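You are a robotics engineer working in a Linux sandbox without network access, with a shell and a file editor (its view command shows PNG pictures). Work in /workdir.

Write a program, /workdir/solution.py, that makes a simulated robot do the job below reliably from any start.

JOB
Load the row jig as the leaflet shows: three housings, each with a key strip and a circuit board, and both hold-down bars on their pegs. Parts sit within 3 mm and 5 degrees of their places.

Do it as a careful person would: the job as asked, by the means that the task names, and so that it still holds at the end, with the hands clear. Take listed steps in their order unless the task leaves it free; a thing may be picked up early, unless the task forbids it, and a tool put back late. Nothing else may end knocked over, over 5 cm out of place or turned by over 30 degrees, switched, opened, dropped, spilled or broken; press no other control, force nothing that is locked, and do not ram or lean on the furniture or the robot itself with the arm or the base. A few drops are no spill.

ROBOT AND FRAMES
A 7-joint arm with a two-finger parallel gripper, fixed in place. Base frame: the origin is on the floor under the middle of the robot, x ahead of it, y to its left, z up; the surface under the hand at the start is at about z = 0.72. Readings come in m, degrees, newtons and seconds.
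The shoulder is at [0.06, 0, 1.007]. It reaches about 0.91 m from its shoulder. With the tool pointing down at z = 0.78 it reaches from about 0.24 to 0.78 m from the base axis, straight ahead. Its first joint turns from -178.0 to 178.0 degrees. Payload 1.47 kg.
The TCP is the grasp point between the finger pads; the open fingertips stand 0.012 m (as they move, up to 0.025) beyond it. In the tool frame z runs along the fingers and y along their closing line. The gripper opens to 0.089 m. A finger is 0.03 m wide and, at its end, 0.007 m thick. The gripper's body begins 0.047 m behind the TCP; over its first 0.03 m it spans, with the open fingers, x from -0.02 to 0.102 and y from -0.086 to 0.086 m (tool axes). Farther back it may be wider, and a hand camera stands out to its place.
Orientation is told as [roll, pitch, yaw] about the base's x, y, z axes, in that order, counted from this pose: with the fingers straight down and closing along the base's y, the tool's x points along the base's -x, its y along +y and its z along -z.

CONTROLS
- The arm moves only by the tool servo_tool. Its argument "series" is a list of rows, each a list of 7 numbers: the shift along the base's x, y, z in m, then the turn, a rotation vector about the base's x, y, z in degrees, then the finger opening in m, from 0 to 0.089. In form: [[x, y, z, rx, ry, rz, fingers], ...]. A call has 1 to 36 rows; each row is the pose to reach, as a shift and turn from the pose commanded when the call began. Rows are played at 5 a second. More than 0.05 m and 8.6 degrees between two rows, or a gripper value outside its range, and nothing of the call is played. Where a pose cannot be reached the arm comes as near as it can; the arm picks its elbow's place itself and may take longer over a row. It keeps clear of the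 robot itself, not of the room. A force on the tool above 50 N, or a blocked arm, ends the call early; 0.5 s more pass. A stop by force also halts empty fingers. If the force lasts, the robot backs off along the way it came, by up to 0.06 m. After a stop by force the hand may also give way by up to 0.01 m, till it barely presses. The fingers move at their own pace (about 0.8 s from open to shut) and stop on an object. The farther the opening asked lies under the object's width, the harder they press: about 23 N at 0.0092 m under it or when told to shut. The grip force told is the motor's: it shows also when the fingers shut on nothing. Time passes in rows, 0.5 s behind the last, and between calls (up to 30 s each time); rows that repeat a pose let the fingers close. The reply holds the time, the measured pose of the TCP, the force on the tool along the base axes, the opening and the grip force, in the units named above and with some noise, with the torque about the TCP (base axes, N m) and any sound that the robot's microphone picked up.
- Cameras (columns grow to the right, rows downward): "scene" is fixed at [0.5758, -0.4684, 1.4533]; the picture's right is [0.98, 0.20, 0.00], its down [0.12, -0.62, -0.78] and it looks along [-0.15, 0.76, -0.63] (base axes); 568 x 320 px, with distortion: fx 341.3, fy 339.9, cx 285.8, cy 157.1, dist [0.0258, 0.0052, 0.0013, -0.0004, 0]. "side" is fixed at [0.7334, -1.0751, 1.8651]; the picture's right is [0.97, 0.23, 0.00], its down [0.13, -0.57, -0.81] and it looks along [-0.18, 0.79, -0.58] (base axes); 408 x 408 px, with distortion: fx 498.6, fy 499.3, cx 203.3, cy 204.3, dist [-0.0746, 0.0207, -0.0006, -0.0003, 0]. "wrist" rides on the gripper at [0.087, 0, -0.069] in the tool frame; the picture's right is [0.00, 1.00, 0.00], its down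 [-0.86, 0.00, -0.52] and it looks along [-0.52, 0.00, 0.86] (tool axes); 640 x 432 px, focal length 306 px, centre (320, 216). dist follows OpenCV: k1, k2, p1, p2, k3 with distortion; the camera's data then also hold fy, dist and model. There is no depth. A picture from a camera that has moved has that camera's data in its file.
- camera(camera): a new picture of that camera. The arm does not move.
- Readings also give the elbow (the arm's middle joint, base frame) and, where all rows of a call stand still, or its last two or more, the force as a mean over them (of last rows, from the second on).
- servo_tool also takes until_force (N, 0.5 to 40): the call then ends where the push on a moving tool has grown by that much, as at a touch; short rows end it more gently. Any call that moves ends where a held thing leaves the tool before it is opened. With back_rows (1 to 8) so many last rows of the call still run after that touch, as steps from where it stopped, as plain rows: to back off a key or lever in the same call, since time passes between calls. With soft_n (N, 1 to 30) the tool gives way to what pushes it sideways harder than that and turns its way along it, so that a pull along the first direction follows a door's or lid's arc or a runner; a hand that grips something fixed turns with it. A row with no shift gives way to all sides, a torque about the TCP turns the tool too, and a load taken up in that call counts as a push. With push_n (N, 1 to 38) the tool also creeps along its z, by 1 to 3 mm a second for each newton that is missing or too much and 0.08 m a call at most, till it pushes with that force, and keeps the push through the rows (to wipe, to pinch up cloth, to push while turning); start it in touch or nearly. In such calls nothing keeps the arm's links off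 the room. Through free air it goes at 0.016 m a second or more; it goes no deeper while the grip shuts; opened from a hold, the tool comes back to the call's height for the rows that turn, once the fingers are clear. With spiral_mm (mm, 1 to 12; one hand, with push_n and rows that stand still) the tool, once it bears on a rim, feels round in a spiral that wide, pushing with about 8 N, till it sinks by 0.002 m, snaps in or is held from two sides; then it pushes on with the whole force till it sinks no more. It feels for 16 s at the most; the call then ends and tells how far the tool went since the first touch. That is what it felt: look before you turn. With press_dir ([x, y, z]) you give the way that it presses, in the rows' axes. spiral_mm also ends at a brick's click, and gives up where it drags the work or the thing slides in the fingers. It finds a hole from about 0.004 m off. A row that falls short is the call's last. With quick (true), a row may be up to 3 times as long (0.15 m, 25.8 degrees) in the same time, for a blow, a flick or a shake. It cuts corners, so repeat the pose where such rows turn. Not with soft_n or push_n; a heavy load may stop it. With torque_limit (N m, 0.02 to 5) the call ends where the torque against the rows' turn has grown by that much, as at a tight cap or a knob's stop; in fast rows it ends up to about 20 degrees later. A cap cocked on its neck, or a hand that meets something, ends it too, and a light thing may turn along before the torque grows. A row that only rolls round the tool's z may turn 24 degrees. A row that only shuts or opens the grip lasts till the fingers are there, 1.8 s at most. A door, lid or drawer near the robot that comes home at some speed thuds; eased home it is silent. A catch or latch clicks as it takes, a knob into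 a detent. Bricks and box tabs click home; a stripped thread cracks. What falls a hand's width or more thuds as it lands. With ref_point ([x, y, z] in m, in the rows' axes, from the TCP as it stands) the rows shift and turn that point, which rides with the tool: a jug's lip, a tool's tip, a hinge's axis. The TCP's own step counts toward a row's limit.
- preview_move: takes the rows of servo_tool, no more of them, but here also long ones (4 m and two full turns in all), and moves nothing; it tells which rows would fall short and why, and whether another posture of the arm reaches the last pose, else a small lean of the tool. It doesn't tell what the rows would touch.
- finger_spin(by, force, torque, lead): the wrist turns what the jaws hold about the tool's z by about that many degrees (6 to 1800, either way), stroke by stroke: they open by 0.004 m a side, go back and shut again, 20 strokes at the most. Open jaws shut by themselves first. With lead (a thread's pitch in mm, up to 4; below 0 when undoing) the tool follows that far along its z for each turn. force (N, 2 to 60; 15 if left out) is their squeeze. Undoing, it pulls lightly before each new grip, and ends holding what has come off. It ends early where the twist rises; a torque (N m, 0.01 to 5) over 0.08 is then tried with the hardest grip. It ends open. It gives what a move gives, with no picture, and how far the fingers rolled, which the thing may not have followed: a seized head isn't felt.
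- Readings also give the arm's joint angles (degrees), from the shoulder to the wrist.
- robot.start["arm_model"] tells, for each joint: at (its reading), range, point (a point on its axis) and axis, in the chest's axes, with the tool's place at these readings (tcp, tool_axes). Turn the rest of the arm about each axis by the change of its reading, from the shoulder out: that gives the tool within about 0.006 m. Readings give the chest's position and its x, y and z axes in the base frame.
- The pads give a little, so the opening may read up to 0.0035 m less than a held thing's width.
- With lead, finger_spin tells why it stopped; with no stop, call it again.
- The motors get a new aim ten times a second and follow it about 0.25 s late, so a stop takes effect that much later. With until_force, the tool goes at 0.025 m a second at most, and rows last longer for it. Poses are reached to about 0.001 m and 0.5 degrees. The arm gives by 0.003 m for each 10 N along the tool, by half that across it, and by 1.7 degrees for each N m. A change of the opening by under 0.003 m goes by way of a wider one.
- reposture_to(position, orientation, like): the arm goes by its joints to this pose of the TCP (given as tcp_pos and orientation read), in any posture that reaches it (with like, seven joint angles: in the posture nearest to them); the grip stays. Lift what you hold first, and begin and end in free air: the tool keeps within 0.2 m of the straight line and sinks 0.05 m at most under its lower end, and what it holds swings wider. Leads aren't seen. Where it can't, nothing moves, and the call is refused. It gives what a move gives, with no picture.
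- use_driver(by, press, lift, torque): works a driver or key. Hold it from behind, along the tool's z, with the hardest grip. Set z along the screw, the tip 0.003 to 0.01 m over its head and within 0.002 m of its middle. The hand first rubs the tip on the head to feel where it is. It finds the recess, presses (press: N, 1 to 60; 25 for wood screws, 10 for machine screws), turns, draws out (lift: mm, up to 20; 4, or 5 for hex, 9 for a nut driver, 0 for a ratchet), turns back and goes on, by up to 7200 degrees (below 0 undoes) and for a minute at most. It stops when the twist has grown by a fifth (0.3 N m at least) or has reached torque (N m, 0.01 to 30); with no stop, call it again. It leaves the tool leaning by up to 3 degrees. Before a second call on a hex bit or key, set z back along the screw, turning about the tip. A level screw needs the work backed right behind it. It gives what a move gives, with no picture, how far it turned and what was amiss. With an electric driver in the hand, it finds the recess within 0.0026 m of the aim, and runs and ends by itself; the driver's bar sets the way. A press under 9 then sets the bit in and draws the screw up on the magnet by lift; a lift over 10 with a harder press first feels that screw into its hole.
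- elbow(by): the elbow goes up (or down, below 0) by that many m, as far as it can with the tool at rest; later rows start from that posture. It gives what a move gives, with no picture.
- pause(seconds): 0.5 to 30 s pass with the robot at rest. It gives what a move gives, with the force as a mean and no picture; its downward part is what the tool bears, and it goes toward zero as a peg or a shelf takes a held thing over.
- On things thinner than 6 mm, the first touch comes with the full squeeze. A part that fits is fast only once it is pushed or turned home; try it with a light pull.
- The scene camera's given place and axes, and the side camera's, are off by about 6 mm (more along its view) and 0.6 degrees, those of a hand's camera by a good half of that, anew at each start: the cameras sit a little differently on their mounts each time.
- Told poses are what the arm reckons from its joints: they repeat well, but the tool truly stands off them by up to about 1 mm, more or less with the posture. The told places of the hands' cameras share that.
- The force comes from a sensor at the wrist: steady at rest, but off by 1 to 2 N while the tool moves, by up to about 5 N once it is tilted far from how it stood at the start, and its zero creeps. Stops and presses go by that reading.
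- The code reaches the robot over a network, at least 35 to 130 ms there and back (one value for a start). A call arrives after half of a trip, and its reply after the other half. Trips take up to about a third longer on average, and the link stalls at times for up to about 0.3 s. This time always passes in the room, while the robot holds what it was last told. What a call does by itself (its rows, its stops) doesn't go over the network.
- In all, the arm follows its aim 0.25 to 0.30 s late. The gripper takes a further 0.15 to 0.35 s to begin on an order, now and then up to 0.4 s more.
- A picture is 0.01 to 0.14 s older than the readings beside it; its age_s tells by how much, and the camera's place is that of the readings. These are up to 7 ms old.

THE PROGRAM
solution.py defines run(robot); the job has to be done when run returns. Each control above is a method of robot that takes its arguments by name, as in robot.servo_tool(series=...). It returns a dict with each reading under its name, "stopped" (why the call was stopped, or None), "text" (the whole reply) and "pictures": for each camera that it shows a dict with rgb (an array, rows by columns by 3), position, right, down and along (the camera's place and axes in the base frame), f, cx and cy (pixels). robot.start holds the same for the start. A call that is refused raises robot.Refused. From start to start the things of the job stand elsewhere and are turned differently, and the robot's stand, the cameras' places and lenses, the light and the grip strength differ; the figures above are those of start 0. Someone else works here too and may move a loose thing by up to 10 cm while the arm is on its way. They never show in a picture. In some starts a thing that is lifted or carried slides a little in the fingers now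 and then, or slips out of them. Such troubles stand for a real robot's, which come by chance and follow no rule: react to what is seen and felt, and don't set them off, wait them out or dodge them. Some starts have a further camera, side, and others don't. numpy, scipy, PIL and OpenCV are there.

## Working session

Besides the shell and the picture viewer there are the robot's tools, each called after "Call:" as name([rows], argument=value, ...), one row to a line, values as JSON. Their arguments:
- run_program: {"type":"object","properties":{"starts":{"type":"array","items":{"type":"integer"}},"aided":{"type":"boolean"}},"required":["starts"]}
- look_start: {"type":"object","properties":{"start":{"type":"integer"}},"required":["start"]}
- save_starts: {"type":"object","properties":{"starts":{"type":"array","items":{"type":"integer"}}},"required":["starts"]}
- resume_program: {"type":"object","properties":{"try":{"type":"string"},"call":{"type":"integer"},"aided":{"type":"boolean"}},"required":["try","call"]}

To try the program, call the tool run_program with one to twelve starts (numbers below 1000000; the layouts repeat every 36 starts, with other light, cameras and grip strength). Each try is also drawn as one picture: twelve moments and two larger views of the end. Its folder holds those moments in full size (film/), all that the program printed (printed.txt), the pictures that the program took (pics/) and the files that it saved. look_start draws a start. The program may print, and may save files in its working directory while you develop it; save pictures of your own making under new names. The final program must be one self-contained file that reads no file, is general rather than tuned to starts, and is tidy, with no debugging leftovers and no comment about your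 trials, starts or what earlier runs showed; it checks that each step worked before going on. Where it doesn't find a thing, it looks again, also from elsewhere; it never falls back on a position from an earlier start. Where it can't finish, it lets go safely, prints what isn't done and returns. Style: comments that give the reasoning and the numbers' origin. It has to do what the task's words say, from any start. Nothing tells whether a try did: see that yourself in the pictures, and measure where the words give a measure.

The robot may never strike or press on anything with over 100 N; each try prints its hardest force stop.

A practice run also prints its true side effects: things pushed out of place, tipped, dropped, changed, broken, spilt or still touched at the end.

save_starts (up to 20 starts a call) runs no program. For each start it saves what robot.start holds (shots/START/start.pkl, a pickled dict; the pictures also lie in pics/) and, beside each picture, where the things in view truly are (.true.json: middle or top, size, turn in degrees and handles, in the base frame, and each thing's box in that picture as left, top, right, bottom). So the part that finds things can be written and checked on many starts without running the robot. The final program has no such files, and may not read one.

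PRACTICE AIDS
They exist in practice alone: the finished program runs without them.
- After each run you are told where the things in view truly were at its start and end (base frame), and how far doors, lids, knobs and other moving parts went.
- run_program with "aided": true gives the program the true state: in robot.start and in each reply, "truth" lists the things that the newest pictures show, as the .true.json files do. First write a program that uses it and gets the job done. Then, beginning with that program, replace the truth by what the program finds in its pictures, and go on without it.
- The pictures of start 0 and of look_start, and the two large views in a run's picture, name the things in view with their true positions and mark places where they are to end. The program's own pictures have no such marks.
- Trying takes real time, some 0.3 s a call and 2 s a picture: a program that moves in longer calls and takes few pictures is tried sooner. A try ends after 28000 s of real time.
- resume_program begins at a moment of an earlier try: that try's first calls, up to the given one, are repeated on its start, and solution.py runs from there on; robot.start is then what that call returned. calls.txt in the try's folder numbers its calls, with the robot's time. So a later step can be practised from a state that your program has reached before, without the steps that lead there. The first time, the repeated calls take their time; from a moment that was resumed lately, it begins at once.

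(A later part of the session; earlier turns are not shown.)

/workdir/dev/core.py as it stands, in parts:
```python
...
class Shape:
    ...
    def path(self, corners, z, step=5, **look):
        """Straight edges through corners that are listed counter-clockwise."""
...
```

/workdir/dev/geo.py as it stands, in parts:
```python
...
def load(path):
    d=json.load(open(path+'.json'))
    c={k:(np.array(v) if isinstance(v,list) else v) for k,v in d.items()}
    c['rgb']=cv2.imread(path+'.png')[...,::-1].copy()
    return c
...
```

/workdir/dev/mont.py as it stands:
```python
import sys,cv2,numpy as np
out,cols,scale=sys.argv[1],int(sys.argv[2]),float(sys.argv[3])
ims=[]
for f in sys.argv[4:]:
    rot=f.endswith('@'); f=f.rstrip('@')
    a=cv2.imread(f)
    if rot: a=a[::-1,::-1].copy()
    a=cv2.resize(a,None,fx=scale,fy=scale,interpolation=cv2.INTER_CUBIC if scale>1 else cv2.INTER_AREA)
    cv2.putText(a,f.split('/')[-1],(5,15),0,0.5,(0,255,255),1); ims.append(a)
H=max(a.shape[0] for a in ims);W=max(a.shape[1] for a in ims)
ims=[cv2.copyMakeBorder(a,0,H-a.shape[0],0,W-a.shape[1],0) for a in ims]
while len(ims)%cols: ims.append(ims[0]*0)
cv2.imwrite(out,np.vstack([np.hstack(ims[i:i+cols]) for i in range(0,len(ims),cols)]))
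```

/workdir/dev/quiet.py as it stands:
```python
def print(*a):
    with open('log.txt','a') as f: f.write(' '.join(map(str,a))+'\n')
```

View /workdir/view/a.png

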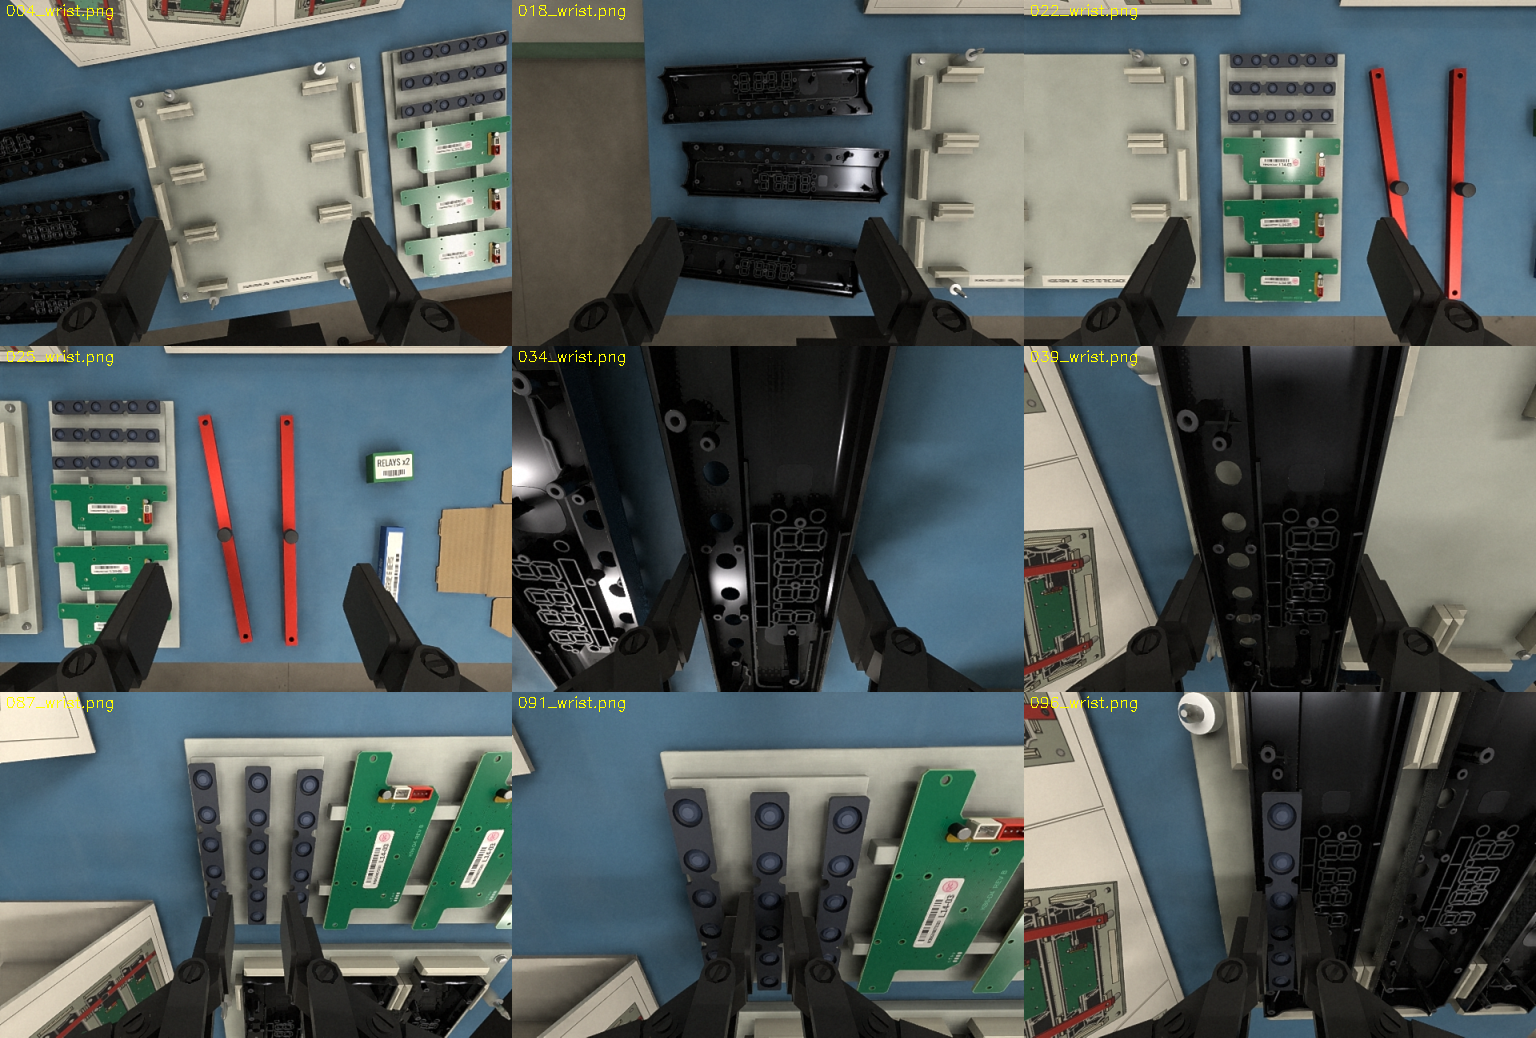

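```bash
cd /workdir; P=runs/009_start11/pics; python3 dev/mont.py view/a.png 3 0.8 $P/103_wrist.png $P/146_wrist.png $P/153_wrist.png $P/157_wrist.png $P/159_wrist.png $P/199_wrist.png $P/206_wrist.png $P/212_wrist.png $P/233_wrist.png; cat runs/010_start5/printed.txt | tail -30; cat runs/010_start5/log.txt | sed -n 1,60p | cut -c1-200
```

```text
look 4.5 [0.3946, 0.3021, 0.9588] [-0.1, 21.0, -138.1] F [0.2, -0.1, -0.4] [0.0, 0.06, 0.02] g 0.0888 0.2 J [7.8, -19.1, 33.7, 141.9, 18.9, 34.2, -13.8] None
[0.75, 0.33, 0.9, 0.36]
cal 8.7 [0.4093, 0.273, 0.8386] [0.0, 0.1, 134.9] F [0.0, 0.1, -0.1] [-0.01, 0.01, 0.0] g 0.0888 0.1 J [38.4, 6.2, -0.3, 132.7, -0.1, 41.1, 83.1] None
cal 14.2 [0.3709, 0.3105, 0.839] [0.2, 0.0, -45.3] F [0.3, 0.0, -0.1] [0.0, 0.04, 0.0] g 0.0888 0.0 J [37.9, 5.5, 7.1, 133.7, -1.0, 40.7, -89.1] None
cal 17.6 [0.3633, 0.2648, 0.876] [-0.1, 31.1, -135.2] F [0.2, -0.1, -0.4] [0.0, 0.06, 0.02] g 0.0888 0.0 J [13.4, -17.6, 38.5, 159.7, 63.9, 7.1, -53.1] None
jig [389.93, 290.14, 720.07, -0.01, 0.05, -45.0] 0.913995596471943 fix [1.32, 0.18, 1.71, -0.17, -0.02, -0.2]
survey 22.0 [0.1433, 0.5097, 0.9387] [-0.3, 26.1, -135.1] F [0.2, -0.1, -0.5] [0.02, 0.05, 0.02] g 0.0888 0.0 J [71.0, -0.7, 13.9, 129.8, -29.8, 33.8, 62.4] None
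survey 26.5 [0.56, 0.0921, 0.9379] [0.1, 26.1, -134.9] F [0.1, -0.1, -0.5] [0.02, 0.05, 0.02] g 0.0888 0.0 J [-3.5, -2.1, 9.8, 131.6, 30.6, 33.4, -61.9] None
survey 29.5 [0.6945, -0.042, 0.9383] [0.0, 26.1, -134.8] F [0.2, -0.3, -0.4] [0.04, 0.07, 0.03] g 0.0888 0.0 J [-18.6, 23.5, 10.8, 97.4, 23.5, 46.2, -69.0] None
h 0.67 [0.98, 0.33] [-330.78, 117.3, -0.04, 0.03, 0.0, 8.73]
h 0.53 [0.3, 0.74] [-324.06, 0.78, -0.03, -0.0, -0.0, -2.5]
h 0.46 [0.4, 0.96] [-319.77, -109.88, -0.1, 0.03, 0.01, -5.04]
h 0.3 [0.2, 0.23] [-196.5, 138.15, -0.02, 0.01, 0.0, -171.19]
s 0.69 [0.9] [261.91, 124.44, 11.01, -0.0, 0.01, 177.15]
s 0.65 [0.87] [258.53, 90.97, 11.01, -0.0, 0.01, 178.27]
s 0.57 [0.91] [265.3, 157.97, 11.01, -0.01, 0.01, 178.04]
s 0.44 [0.26] [458.03, -26.75, 10.99, 0.0, -0.0, 71.53]
b 0.75 [0.84] [254.66, -43.61, 16.93, 0.01, 0.0, -1.07]
b 0.74 [0.84] [251.41, -121.62, 16.91, 0.03, 0.0, -3.31]
b 0.55 [0.73] [257.68, 34.49, 17.02, -0.0, -0.01, -2.89]
b 0.46 [0.34] [253.26, -83.77, 16.95, -0.01, -0.0, 176.68]
r 0.89 [0.96] [372.19, -1.1, 0.15, 0.01, 0.01, 90.05]
r 0.87 [0.97] [497.97, 21.41, 0.18, -0.01, -0.02, 71.54]
r 0.45 [0.51] [371.97, 158.24, 0.03, 0.01, 0.01, 90.09]
pre 38.9 [0.2391, 0.6072, 0.8035] [0.2, 0.0, -36.7] F [0.1, -0.2, -0.5] [0.02, 0.01, 0.0] g 0.082 0.1 J [51.7, 46.0, 29.8, 83.6, -25.4, 56.9, -55.5] None
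h prefit 0.92 0.89 [0.07, 0.17, -0.2, 0.03, -0.03, -0.06]
down 42.1 [0.2392, 0.6075, 0.7438] [0.0, 0.0, -36.1] F [0.2, -0.2, 0.1] [0.03, 0.03, 0.0] g 0.082 0.1 J [53.0, 51.9, 27.6, 83.6, -27.9, 51.4, -54.8] None
shut 43.6 [0.2392, 0.6074, 0.7441] [0.0, 0.0, -36.1] F [-0.1, -0.8, 0.7] [0.02, 0.02, -0.01] g 0.0696 27.3 J [53.0, 51.9, 27.6, 83.6, -27.9, 51.4, -54.8] None
h shutfit 0.84 0.7 [-0.0, 0.36, -0.25, 0.16, 0.0, 0.08]
lift 45.6 [0.2392, 0.6073, 0.8039] [0.0, 0.0, -36.1] F [0.1, -0.2, -1.0] [0.04, 0.01, 0.01] g 0.0696 26.7 J [51.7, 46.2, 29.9, 83.3, -25.4, 57.3, -56.1] None
h liftfit 0.82 0.7 [0.21, -0.08, 0.12, -0.13, -0.04, -0.03] held [-0.29, -0.32, 24.39, -179.88, -0.03, -179.8]
hover 49.1 [0.4433, 0.3635, 0.8298] [0.1, 0.0, -44.8] F [0.9, 0.2, -1.3] [-0.04, 0.11, 0.0] g 0.058 0.0 J [16.1, 23.8, 29.5, 113.3, -15.8, 46.7, -80.7] stopped in row 14: the held thing left the tool;
h hoverfit 0.15 0.64 [-1.08, -0.34, 0.43, -1.35, 0.4, -0.16]
  ref 0.76 0.27 [-0.32, 0.82, 0.28, 0.0, 0.0, 0.09]
touch 52.8 [0.4525, 0.3562, 0.7723] [0.6, -0.1, -44.3] F [-0.1, -0.5, 1.4] [-0.02, 0.08, 0.0] g 0.058 0.9 J [17.3, 30.4, 26.1, 114.4, -20.8, 39.1, -79.2] stopped in row 2: the force on the tool change
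h touchfit 0.17 0.66 [-3.5, 1.42, 17.16, 0.62, 1.15, 0.31]
open 54.2 [0.4512, 0.3555, 0.7723] [0.6, -0.2, -44.3] F [0.1, -0.1, -0.3] [0.02, 0.02, 0.01] g 0.076 0.0 J [17.3, 30.2, 26.1, 114.8, -20.8, 38.9, -79.1] None
h dropfit 0.15 0.79 [0.22, -0.06, 1.2, 1.44, -0.33, -0.43]
up 56.0 [0.4513, 0.3551, 0.8218] [0.9, -0.2, -44.3] F [0.2, -0.2, -0.3] [0.03, 0.04, 0.01] g 0.076 0.1 J [15.0, 24.2, 29.2, 114.4, -16.8, 44.4, -81.8] None
h endfit 0.17 0.89 [-1.05, -0.43, 3.22, -1.41, -0.6, -0.71]
housing in jig [-1.51, 88.38, 13.71, -1.4, -0.59, -0.62]
pre 62.7 [0.1612, 0.5197, 0.8037] [-0.1, -0.2, -47.5] F [0.1, 0.1, -0.2] [-0.01, 0.03, 0.01] g 0.082 0.0 J [62.1, 25.2, 18.0, 113.7, -11.3, 43.0, -45.7] None
h prefit 0.84 0.89 [-0.19, 0.14, -0.38, 0.03, -0.02, -0.07]
down 66.4 [0.1616, 0.5206, 0.7441] [-0.2, 0.3, -47.5] F [0.1, 0.1, -0.2] [0.0, 0.03, 0.0] g 0.082 0.0 J [63.0, 32.6, 16.2, 114.1, -14.5, 35.2, -43.8] None
shut 67.7 [0.1615, 0.5205, 0.7442] [-0.1, 0.3, -47.5] F [-0.2, 0.0, 0.1] [-0.05, -0.04, 0.0] g 0.0696 26.8 J [63.1, 32.5, 16.2, 114.1, -14.5, 35.2, -43.7] None
h shutfit 0.86 0.7 [0.32, 0.43, -0.28, 0.09, -0.26, -0.01]
lift 69.6 [0.1619, 0.5201, 0.8038] [-0.2, 0.3, -47.5] F [0.1, 0.0, -0.9] [0.01, 0.02, 0.01] g 0.0696 26.9 J [60.8, 25.3, 19.1, 113.9, -11.4, 42.6, -45.8] None
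h liftfit 0.83 0.7 [-0.12, -0.34, -0.04, 0.15, -0.08, -0.01] held [-0.84, -0.15, 24.74, -179.6, 0.61, -179.89]
hover 73.9 [0.3887, 0.2907, 0.7918] [-0.3, 0.4, -45.3] F [0.2, -0.1, -1.1] [0.03, 0.03, 0.0] g 0.0696 26.4 J [31.3, 12.1, 10.0, 134.8, -3.1, 33.7, -91.0] None
h hoverfit 0.8 0.7 [-0.59, 0.28, 0.71, -0.29, 0.22, 0.03]
  ref 0.58 0.25 [1.38, -0.02, 0.03, 0.08, 0.01, -0.18]
touch 76.0 [0.3905, 0.2906, 0.7682] [-0.4, 0.4, -44.9] F [0.1, -0.1, -0.9] [0.02, 0.03, 0.0] g 0.0696 26.5 J [34.2, 15.7, 6.7, 134.8, -3.0, 30.0, -91.8] stopped in row 1: the force on the tool changed
h touchfit 0.81 0.7 [-1.17, 0.49, 13.87, -0.42, -0.11, 0.29]
open 77.5 [0.3907, 0.2907, 0.7692] [-0.3, 0.4, -44.9] F [0.3, -0.1, -0.2] [0.01, 0.05, 0.0] g 0.0756 0.1 J [34.2, 15.6, 6.8, 134.8, -2.9, 30.1, -91.8] None
h dropfit 0.83 0.79 [-1.17, 0.23, -0.34, 0.12, -0.05, 0.2]
up 79.2 [0.3906, 0.2899, 0.8187] [-0.3, 0.4, -44.9] F [0.2, 0.0, -0.2] [0.01, 0.04, 0.0] g 0.0756 0.0 J [33.3, 8.4, 7.8, 134.0, -1.3, 38.1, -93.1] None
h endfit 0.9 0.89 [-1.29, 0.11, -0.61, 0.35, -0.15, 0.21]
housing in jig [0.09, 0.08, 9.63, 0.42, -0.14, 0.03]
pre 83.7 [0.0854, 0.4393, 0.8038] [0.0, 0.1, -50.1] F [0.3, 0.1, -0.2] [-0.01, 0.05, 0.0] g 0.0816 0.1 J [56.2, 11.8, 30.2, 134.6, -10.1, 35.6, -35.9] None
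h prefit 0.84 0.89 [0.04, 0.07, -0.28, 0.03, -0.04, -0.07]
```

View /workdir/view/a.png

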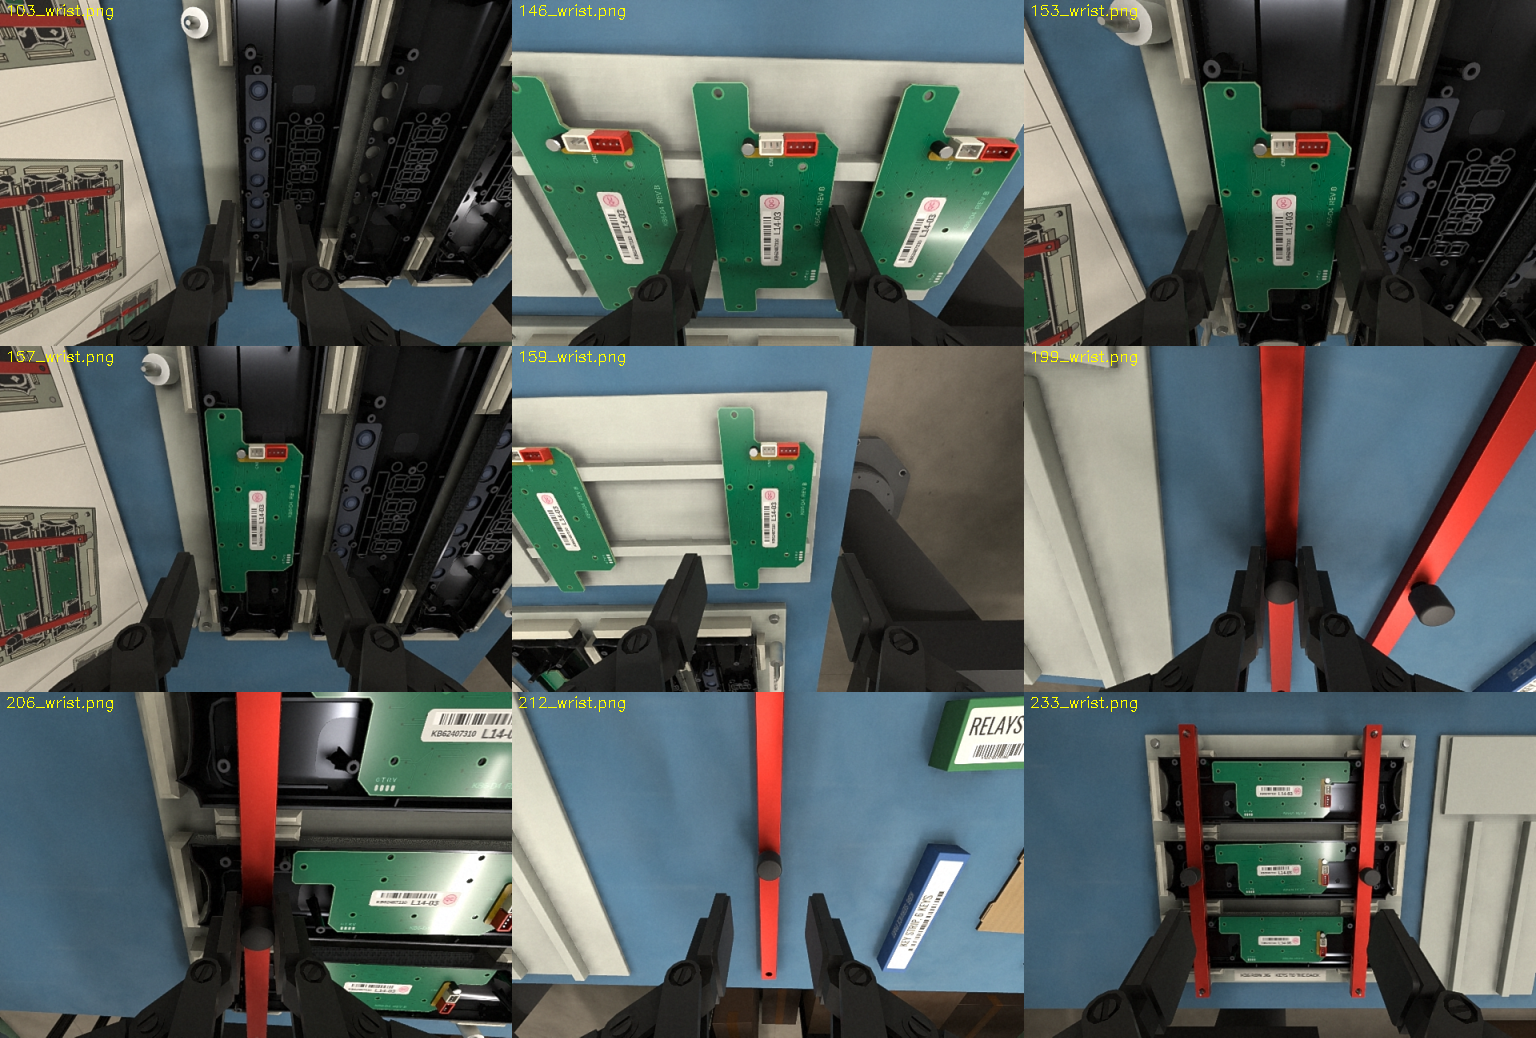

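```bash
cd /workdir; for d in runs/010_* runs/011_*; do echo == $d; grep -E "^r (touch|drop|end|hover)fit|bar in jig" $d/log.txt | cut -c1-120; done; cat runs/010_start5/printed.txt | head -40
```

```text
== runs/010_start3
r hoverfit 0.91 0.47 [1.7, 0.13, 1.61, -0.2, 0.74, 0.03]
r touchfit 0.88 0.46 [1.12, -0.84, 1.06, -0.49, 1.8, 0.05]
r dropfit 0.87 0.48 [1.51, -1.08, 1.39, -1.06, 1.93, 0.08]
r endfit 0.79 0.74 [1.07, -0.79, 2.65, -0.38, 2.16, 0.08]
bar in jig [-92.91, 0.32, 33.96, -0.37, 2.17, 90.03]
r hoverfit 0.89 0.48 [0.89, 0.45, 0.76, 0.9, 0.0, -0.05]
r touchfit 0.91 0.46 [1.06, 0.13, 2.71, -0.49, 1.89, -0.03]
r dropfit 0.88 0.5 [0.84, 0.23, 0.6, -0.17, 1.69, -0.03]
r endfit 0.8 0.74 [0.87, 0.21, 1.11, -0.71, 1.28, -0.03]
bar in jig [93.05, 0.47, 32.39, -0.76, 1.28, 89.98]
== runs/010_start4
r hoverfit 0.91 0.49 [1.07, -0.01, 2.63, -2.22, 0.45, 0.03]
r touchfit 0.89 0.5 [0.81, 0.4, 12.81, 0.45, 1.76, -0.16]
r dropfit 0.81 0.5 [13.84, -0.1, 11.38, -0.33, 1.66, -0.17]
r endfit 0.7 0.72 [16.01, 0.43, 12.72, 2.63, 0.42, -0.12]
bar in jig [-94.24, 15.46, 44.09, 2.65, 0.44, 89.84]
r hoverfit 0.86 0.52 [1.56, 0.16, 1.81, 0.7, 0.51, 0.01]
r touchfit 0.89 0.5 [0.62, 0.33, 11.91, -1.16, 1.18, 0.02]
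r dropfit 0.75 0.52 [10.51, -0.43, 10.29, -3.14, 1.42, -0.01]
r endfit 0.83 0.74 [11.72, -0.5, 13.34, -3.72, 1.86, -0.0]
bar in jig [93.85, 11.0, 44.6, -3.76, 1.84, 90.11]
== runs/010_start5
r hoverfit 0.13 0.21 [-0.1, -0.15, -0.06, 0.07, -0.2, 0.4]
r touchfit 0.09 0.29 [0.9, -2.03, -2.1, -0.1, 0.43, 0.22]
r dropfit 0.16 0.5 [5.46, 0.19, 4.66, 0.94, 1.74, -1.31]
r endfit 0.11 0.74 [4.65, 0.04, 5.22, 0.62, 1.95, -1.09]
bar in jig [-93.49, 3.97, 36.32, 0.58, 1.89, 88.76]
r hoverfit 0.86 0.51 [0.48, 0.11, 0.53, 1.45, -0.24, -0.01]
r touchfit 0.89 0.56 [0.82, 0.53, 7.4, 0.56, -2.22, 0.11]
r dropfit 0.79 0.63 [3.9, 0.02, 6.01, 0.74, -1.62, 0.0]
r endfit 0.85 0.72 [4.57, -0.04, 6.57, 0.03, -1.39, 0.01]
bar in jig [93.77, 3.34, 37.77, 0.01, -1.4, 90.04]
== runs/010_start6
r hoverfit 0.86 0.52 [0.57, 0.25, 0.95, -0.03, 0.61, -0.01]
r touchfit 0.87 0.48 [-1.55, -0.23, 7.6, -1.16, 3.64, -0.04]
r dropfit 0.76 0.52 [4.12, -0.52, 6.32, -0.06, 3.63, -0.05]
r endfit 0.87 0.73 [4.86, -0.59, 6.64, -1.33, 4.64, -0.05]
bar in jig [-92.88, 3.72, 37.8, -1.41, 4.66, 89.92]
r hoverfit 0.92 0.54 [-0.92, 0.23, -0.44, 0.68, -0.05, 0.05]
r touchfit 0.92 0.51 [-1.05, -0.24, 8.98, 0.14, 2.53, 0.05]
r dropfit 0.75 0.53 [4.1, -0.1, 6.54, -0.29, 3.23, 0.26]
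r endfit 0.84 0.75 [4.05, -0.11, 6.65, 0.91, 4.65, 0.29]
bar in jig [93.71, 3.3, 37.69, 0.91, 4.61, 90.28]
== runs/010_start7
r hoverfit 0.89 0.48 [2.5, 0.45, 1.61, -1.09, 0.32, -0.08]
r touchfit 0.91 0.46 [1.06, 0.3, 0.36, 0.09, 0.66, 0.09]
r dropfit 0.89 0.48 [0.77, 0.03, -0.07, 0.25, 0.83, 0.08]
r endfit 0.94 0.73 [1.34, -0.09, 0.58, -0.41, 0.13, 0.09]
bar in jig [-93.61, -0.01, 31.78, -0.36, 0.11, 90.07]
r hoverfit 0.88 0.46 [-0.24, 0.34, 0.39, -0.76, -0.34, -0.06]
r touchfit 0.87 0.46 [-0.09, -0.0, -0.15, 0.1, 0.43, -0.18]
r dropfit 0.82 0.52 [-1.44, 0.08, -0.55, 0.44, 0.58, -0.21]
r endfit 0.91 0.73 [0.29, -0.34, -0.37, -1.24, 0.07, -0.16]
bar in jig [93.82, -0.44, 30.87, -1.25, 0.06, 89.89]
== runs/010_start8
r hoverfit 0.91 0.48 [0.47, -0.54, 0.7, -0.51, 0.19, 0.02]
r touchfit 0.92 0.45 [0.45, -1.07, 8.12, 0.3, 4.0, 0.11]
r dropfit 0.71 0.52 [8.55, -0.89, 6.91, -0.73, 3.58, 0.09]
r endfit 0.72 0.72 [9.71, -0.83, 7.25, -0.24, 2.64, 0.08]
bar in jig [-92.78, 8.69, 38.4, -0.25, 2.63, 90.07]
r hoverfit 0.89 0.52 [-0.04, -0.79, -0.09, 0.08, 0.05, 0.01]
r touchfit 0.85 0.47 [-0.33, -0.8, 8.28, -0.51, 3.65, 0.04]
r dropfit 0.79 0.52 [2.63, -0.61, 6.72, -0.21, 3.35, 0.03]
r endfit 0.94 0.74 [0.96, -0.4, 7.75, 0.1, 3.38, 0.01]
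bar in jig [93.99, 0.24, 38.93, 0.08, 3.34, 90.04]
== runs/011_start3
r hoverfit 0.9 0.46 [1.69, 0.27, 2.17, 0.43, 0.84, 0.04]
r touchfit 0.91 0.48 [2.36, 0.3, 11.47, -0.49, -2.06, -0.0]
r dropfit 0.51 0.56 [1.32, -0.85, 0.62, -2.66, 2.14, -0.35]
r endfit 0.66 0.71 [6.6, 0.41, 10.28, 0.15, 0.48, 0.0]
bar in jig [-94.01, 5.35, 41.54, 0.14, 0.5, 89.96]
r hoverfit 0.89 0.48 [0.87, 0.12, 0.75, 0.66, -0.24, -0.0]
r touchfit 0.94 0.5 [2.15, -0.33, 10.19, -0.27, -1.99, -0.23]
r dropfit 0.55 0.59 [3.05, 0.77, 1.67, 0.91, 0.12, 0.08]
r endfit 0.79 0.72 [9.8, 0.09, 10.87, 2.97, -1.6, -0.21]
bar in jig [93.18, 9.27, 42.14, 2.9, -1.6, 89.8]
== runs/011_start6
r hoverfit 0.91 0.54 [-0.17, 0.04, 0.34, -0.24, 0.7, 0.01]
r touchfit 0.89 0.51 [0.42, -0.46, -0.36, -1.35, 0.54, -0.0]
r dropfit 0.86 0.52 [-0.83, 0.1, -0.44, 0.41, 0.44, -0.01]
r endfit 0.92 0.74 [-0.31, 0.13, -0.83, 1.32, 0.04, -0.04]
bar in jig [-93.54, -1.54, 30.45, 1.27, 0.04, 89.95]
r hoverfit 0.88 0.52 [-1.03, 0.12, -0.02, -0.68, 0.09, 0.03]
r touchfit 0.86 0.5 [-1.15, 0.47, -0.78, -0.39, 0.47, -0.06]
r dropfit 0.87 0.54 [-1.39, -0.06, -1.56, -1.07, 0.32, -0.05]
r endfit 0.9 0.75 [-1.81, 0.17, -2.48, 0.27, 0.37, -0.02]
bar in jig [93.41, -2.57, 28.66, 0.26, 0.36, 89.98]
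== runs/011_start7
r hoverfit 0.88 0.48 [2.55, 0.54, 1.74, -1.34, 0.24, -0.11]
r touchfit 0.9 0.46 [1.1, 0.27, 0.43, -0.08, 0.73, -0.05]
r dropfit 0.89 0.5 [0.53, -0.12, -0.31, -0.8, 0.67, -0.06]
r endfit 0.93 0.71 [0.91, -0.17, 0.32, -0.21, 0.16, -0.07]
bar in jig [-93.64, -0.32, 31.52, -0.21, 0.14, 89.89]
r hoverfit 0.87 0.48 [-0.31, 0.63, 0.26, -0.55, -0.19, 0.0]
r touchfit 0.89 0.46 [1.2, 0.66, -0.16, 0.36, 0.23, -0.09]
r dropfit 0.85 0.52 [-1.0, 0.33, -0.59, 0.38, 0.49, -0.09]
r endfit 0.91 0.73 [0.21, -0.32, -0.39, -1.31, 0.16, -0.08]
bar in jig [93.57, -0.42, 30.84, -1.36, 0.15, 90.0]
```

```bash
cd /workdir; python3 - <<'E'
import pickle
s=pickle.load(open('shots/0/start.pkl','rb')) if __import__('os').path.exists('shots/0/start.pkl') else None
print(s.keys())
print(s['arm_model'])
import json
print(open('shots/0/pics/000_scene.true.json').read()[:2500])
E
ls shots/0 shots/0/pics
```

```text
dict_keys(['stopped', 'text', 'time_s', 'tcp_pos', 'orientation', 'contact_force', 'wrist_torque', 'opening', 'finger_force', 'joint angles', 'elbow', 'chest position', 'chest axes', 'pictures', 'arm_model'])
{'at': [77.62, -14.92, 0.24, 123.19, 0.05, 71.84, -102.19], 'range': [[-175.0, 175.0], [-116.0, 118.0], [-175.0, 175.0], [-3.0, 181.0], [-175.0, 175.0], [-95.0, 178.0], [-175.0, 175.0]], 'point': [[0.06, 0.0, 0.0], [0.06, 0.0, 0.0], [0.0438, -0.0737, 0.2831], [0.0545, -0.0241, 0.2966], [0.1281, 0.3176, 0.2629], [0.1281, 0.3176, 0.2629], [0.1441, 0.3917, 0.1657]], 'axis': [[0.0, 0.0, 1.0], [-0.9768, 0.2144, 0.0], [-0.0552, -0.2515, 0.9663], [-0.9776, 0.2105, -0.0011], [0.2002, 0.9283, -0.3135], [-0.9775, 0.2107, -0.0002], [-0.0002, -0.0019, -1.0]], 'slides': [False, False, False, False, False, False, False], 'tcp': [0.144, 0.3914, 0.0159], 'tool_axes': [[-1.0, -0.0004,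 0.0002], [-0.0004, 1.0, -0.0019], [-0.0002, -0.0019, -1.0]]}
{"time_s": 0.0, "things": [{"name": "control panel housing", "centre": [0.118, 0.539, 0.735], "size": [0.264, 0.07, 0.03], "yaw": -53.0, "tilt": 0, "foot_top_z": [0.72, 0.75], "box": [202, 103, 242, 146]}, {"name": "rubber key strip", "centre": [0.674, 0.275, 0.735], "size": [0.131, 0.016, 0.009], "yaw": -44.0, "tilt": 0, "foot_top_z": [0.731, 0.74], "box": [354, 176, 390, 204]}, {"name": "display circuit board", "centre": [0.525, 0.124, 0.738], "size": [0.148, 0.059, 0.011], "yaw": -46.0, "tilt": 0, "foot_top_z": [0.733, 0.744], "box": [296, 201, 339, 240]}, {"name": "control panel housing", "centre": [0.196, 0.619, 0.735], "size": [0.264, 0.07, 0.03], "yaw": -44.0, "tilt": 0, "foot_top_z": [0.72, 0.75], "box": [224, 96, 272, 134]}, {"name": "rubber key strip", "centre": [0.7, 0.297, 0.735], "size": [0.131, 0.016, 0.009], "yaw": -46.0, "tilt": 0, "foot_top_z": [0.731, 0.74], "box": [362, 172, 398, 200]}, {"name": "display circuit board", "centre": [0.58, 0.179, 0.738], "size": [0.148, 0.059, 0.011], "yaw": -44.0, "tilt": 0, "foot_top_z": [0.733, 0.744], "box": [318, 190, 362, 226]}, {"name": "control panel housing", "centre": [0.278, 0.689, 0.735], "size": [0.264, 0.07, 0.03], "yaw": -51.0, "tilt": 0, "foot_top_z": [0.72, 0.75], "box": [251, 89, 294, 126]}, {"name": "rubber key strip", "centre": [0.725, 0.32, 0.735], "size": [0.131, 0.016, 0.009], "yaw": -45.0, "tilt": 0, "foot_top_z": [0.731, 0.74], "box": [371, 169, 407, 195]}, {"name": "display circuit board", "centre": [0.635, 0.234, 0.738], "size": [0.148, 0.059, 0.011], "yaw": -46.0, "tilt": 0, "foot_top_z": [0.733, 0.744], "box": [339, 180, 382, 213]}, {"name": "hold-down bar", "centre": [0.691, 0.131, 0.735], "size": [0.018, 0.304, 0.03], "yaw": -42.0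, "tilt": 0, "foot_top_z": [0.72, 0.75], "box": [331, 203, 416, 266]}, {"name": "hold-down bar", "centre": [0.766, 0.097, 0.735], "size": [0.018, 0.304, 0.03], "yaw": 132.0, "tilt": 0, "foot_top_z": [0.72, 0.75], "box": [358, 220, 451, 279]}]}
shots/0:
pics
start.pkl

shots/0/pics:
000_scene.json
000_scene.png
000_scene.true.json
000_side.json
000_side.png
000_side.true.json
000_wrist.json
000_wrist.png
000_wrist.true.json
```

```bash
cd /workdir; python3 - <<'E'
import json,numpy as np
for s in range(36):
    th=json.load(open(f'shots/{s}/pics/000_scene.true.json'))['things']
    d={}
    for t in th: d.setdefault(t['name'].split()[-1],[]).append(t['yaw'])
    b=np.mean(d['board']) if 'board' in d else 0
    if s%4==0: print(s,{k:[int((y-b+90)%360-90) for y in v] for k,v in d.items()})
    if any(abs((y-b+180)%360-180)>20 for y in d.get('strip',[])): print('rev strip',s)
E
python3 - <<'E'
import cv2,numpy as np
a=cv2.imread('/workdir/runs/009_start11/pics/087_wrist.png')[70:310,220:420]
b=cv2.imread('/workdir/runs/009_start11/pics/022_wrist.png')[55:175,230:430]
a=cv2.resize(a,None,fx=3.5,fy=3.5,interpolation=cv2.INTER_CUBIC);b=cv2.resize(b,None,fx=4.2,fy=4.2,interpolation=cv2.INTER_CUBIC)
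b=cv2.copyMakeBorder(b,0,a.shape[0]-b.shape[0],0,0,0)
cv2.imwrite('/workdir/view/a.png',np.clip(np.hstack([a,b])*1.3,0,255))
E
```

```text
0 {'housing': [-7, 1, -5], 'strip': [1, 0, 0], 'board': [0, 1, 0], 'bar': [3, 177]}
4 {'housing': [-5, -1, 197], 'strip': [0, 0, 0], 'board': [0, 1, 0], 'bar': [0, 176], 'leaflet': [0]}
8 {'housing': [1, -3, 145], 'strip': [0, 0, 0], 'board': [-1, 1, 0], 'bar': [-1, 10], 'rest': [0]}
12 {'housing': [-4, 0, -1], 'strip': [0, 0, 0], 'board': [-1, 1, 0], 'bar': [-2, 182], 'rest': [0], 'carton': [86, 2]}
16 {'housing': [10, 0, 3], 'strip': [1, 0, 0], 'board': [0, 1, 0], 'bar': [0, 207], 'rest': [0]}
20 {'housing': [4, 0, 1], 'strip': [1, 0, 0], 'board': [0, 1, 0], 'bar': [-7, 7], 'leaflet': [0]}
24 {'housing': [5, 5, 0], 'strip': [0, 0, 0], 'board': [0, 1, 0], 'bar': [1, 199]}
28 {'housing': [9, 2, 5], 'strip': [1, 0, 1], 'board': [-1, 1, 0], 'bar': [191, 10], 'rest': [0]}
32 {'housing': [16, -3, 1], 'strip': [1, 0, 0], 'board': [0, 1, 0], 'bar': [0, -5], 'leaflet': [2]}[ WARN:0@0.081] global loadsave.cpp:1063 imwrite_ Unsupported depth image for selected encoder is fallbacked to CV_8U.
```

View /workdir/view/a.png

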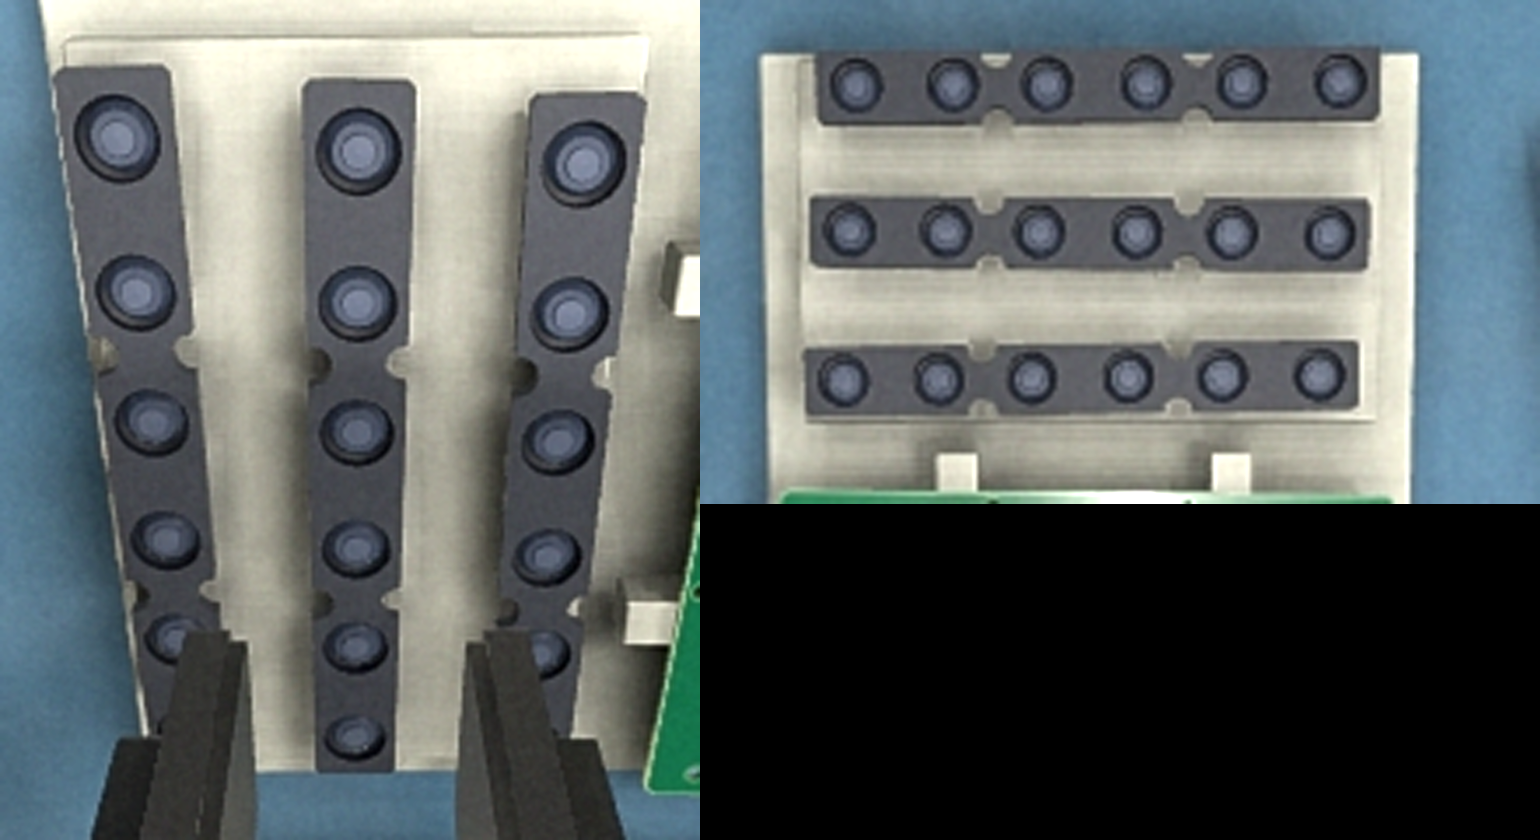

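```bash
cd /workdir/dev; python3 - <<'E'
import json,numpy as np,glob
for s in (4,12,20,32,8,28,5,9,13):
    th={}
    for f in glob.glob(f'../shots/{s}/pics/*.true.json'):
        for t in json.load(open(f))['things']: th[(t['name'],tuple(t['centre']))]=t
    th=list(th.values())
    B=[t for t in th if 'board' in t['name']]
    yaw=np.radians(np.mean([t['yaw'] for t in B])); c=np.mean([t['centre'] for t in B],0)
    R=np.array([[np.cos(yaw),np.sin(yaw)],[-np.sin(yaw),np.cos(yaw)]])
    loc=lambda p:(R@(np.array(p[:2])-c[:2])+(0.255,-0.044)).round(3)
    print(s,'robot',loc([0,0]),[(t['name'],loc(t['centre']).tolist(),t['centre'][2],t['size'],t['tilt']) for t in th if t['name'].split()[-1] not in('housing','strip','board','bar')])
E
python3 - <<'E'
import cv2,numpy as np,glob
fs=['../runs/009_start11/pics/103_wrist.png','../runs/009_start11/pics/022_wrist.png']+[sorted(glob.glob(f'../runs/{r}/pics/*wrist.png'))[i] for r,i in (('010_start4',49),('010_start4',6),('010_start8',49),('010_start6',49))]
out=[]
for f in fs:
    im=cv2.imread(f); b,g,r=np.moveaxis(cv2.GaussianBlur(im.astype(np.float32),(0,0),0.7),2,0)
    v=600*(b-g-1.5*np.maximum(g-r,0))/(r+g+b+40)
    v=np.clip(v*3+110,0,255).astype(np.uint8)
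    out.append(np.vstack([im,cv2.cvtColor(v,cv2.COLOR_GRAY2BGR)]))
cv2.imwrite('../view/a.png',cv2.resize(np.vstack([np.hstack(out[:3]),np.hstack(out[3:])]),None,fx=0.7,fy=0.7,interpolation=cv2.INTER_AREA))
E
```

```text
4 robot [-0.069 -0.423] [('leaflet', [0.071, 0.296], 0.853, [0.42, 0.193, 0.265], 0)]
12 robot [ 0.014 -0.481] [('foam parts rest', [0.256, 0.006], 0.727, [0.16, 0.33, 0.015], 0), ('key carton', [0.619, -0.09], 0.728, [0.138, 0.024, 0.016], 0), ('relay carton', [0.615, 0.055], 0.73, [0.05, 0.036, 0.021], 0)]
20 robot [ 0.026 -0.436] [('leaflet', [-0.075, 0.279], 0.853, [0.42, 0.193, 0.265], 0)]
32 robot [-0.073 -0.586] [('leaflet', [-0.055, 0.263], 0.853, [0.42, 0.193, 0.265], 0)]
8 robot [-0.135 -0.486] [('foam parts rest', [0.256, 0.006], 0.727, [0.16, 0.33, 0.015], 0)]
28 robot [-0.014 -0.553] [('foam parts rest', [0.256, 0.005], 0.727, [0.16, 0.33, 0.015], 0)]
5 robot [-0.051 -0.495] [('foam parts rest', [0.256, 0.005], 0.727, [0.16, 0.33, 0.015], 0)]
9 robot [-0.02  -0.569] [('foam parts rest', [0.256, 0.006], 0.727, [0.16, 0.33, 0.015], 0)]
13 robot [ 0.003 -0.487] [('foam parts rest', [0.256, 0.006], 0.727, [0.16, 0.33, 0.015], 0), ('leaflet', [0.016, 0.292], 0.853, [0.42, 0.193, 0.265], 0)]
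```

View /workdir/view/a.png

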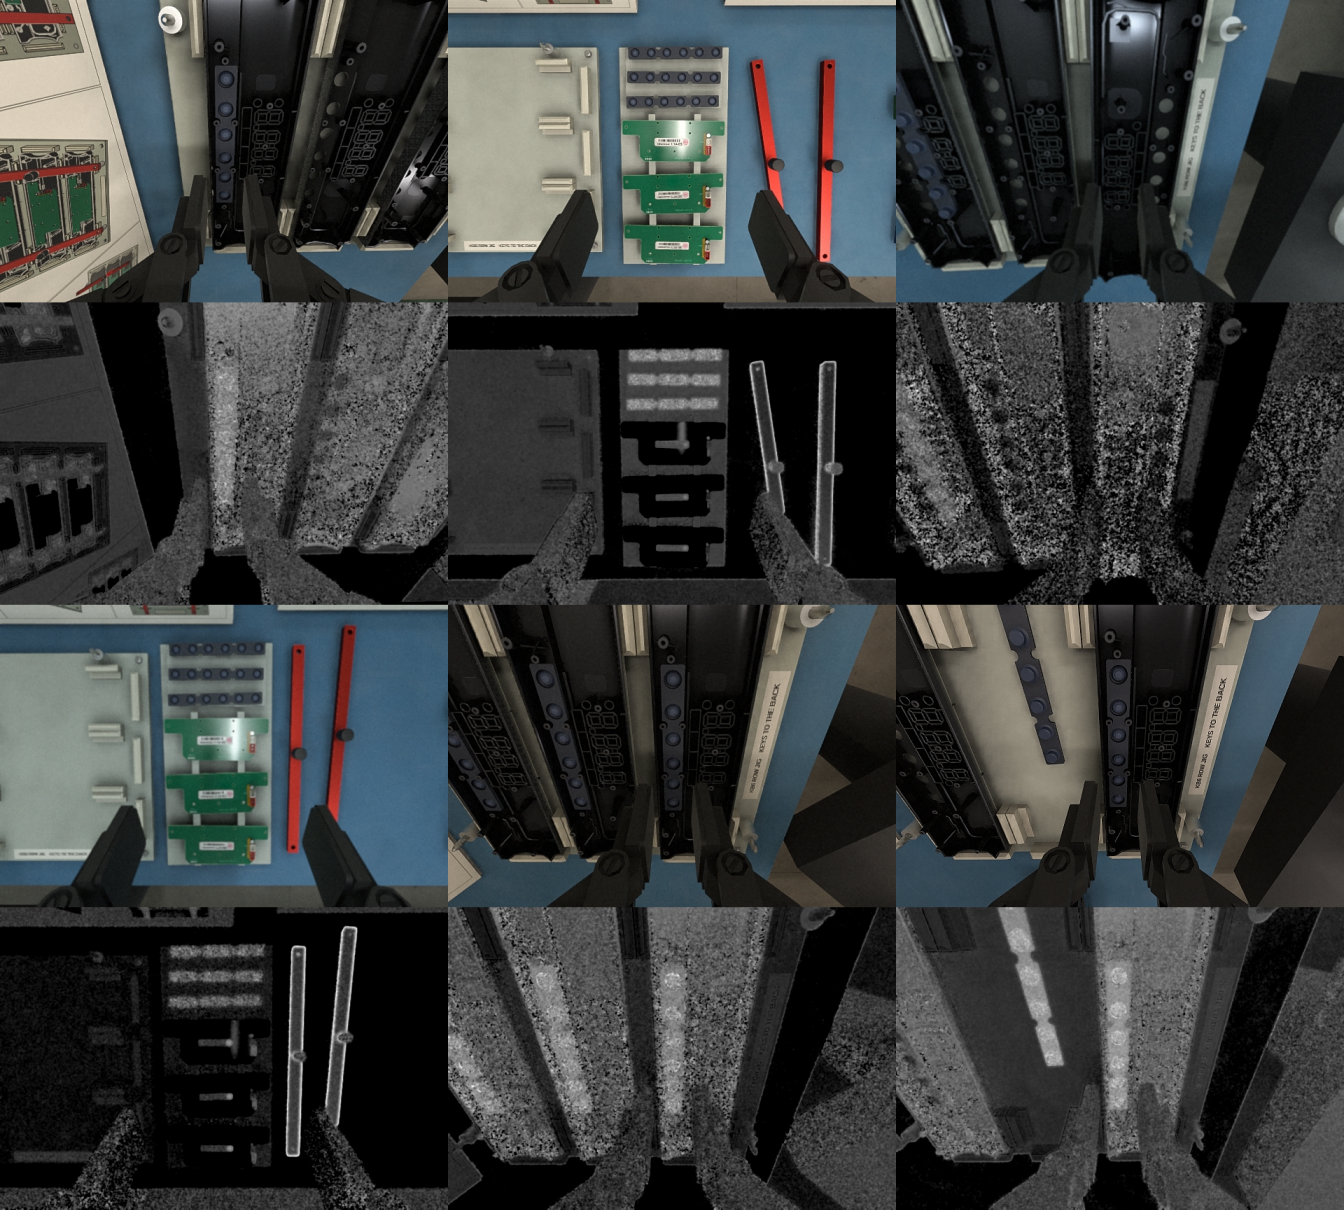

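```bash
cd /workdir/dev; python3 - <<'E'
import cv2,numpy as np,glob
F=sorted(glob.glob('../runs/010_start6/pics/*wrist.png'))
out=[cv2.resize(np.clip(cv2.imread(F[i])[0:300,60:360]*1.6,0,255).astype(np.uint8),None,fx=2.5,fy=2.5,interpolation=cv2.INTER_CUBIC) for i in (49,42)]
cv2.imwrite('../view/a.png',np.hstack(out))
print(F[49],F[42])
E
```

```text
../runs/010_start6/pics/143_wrist.png ../runs/010_start6/pics/125_wrist.png
```

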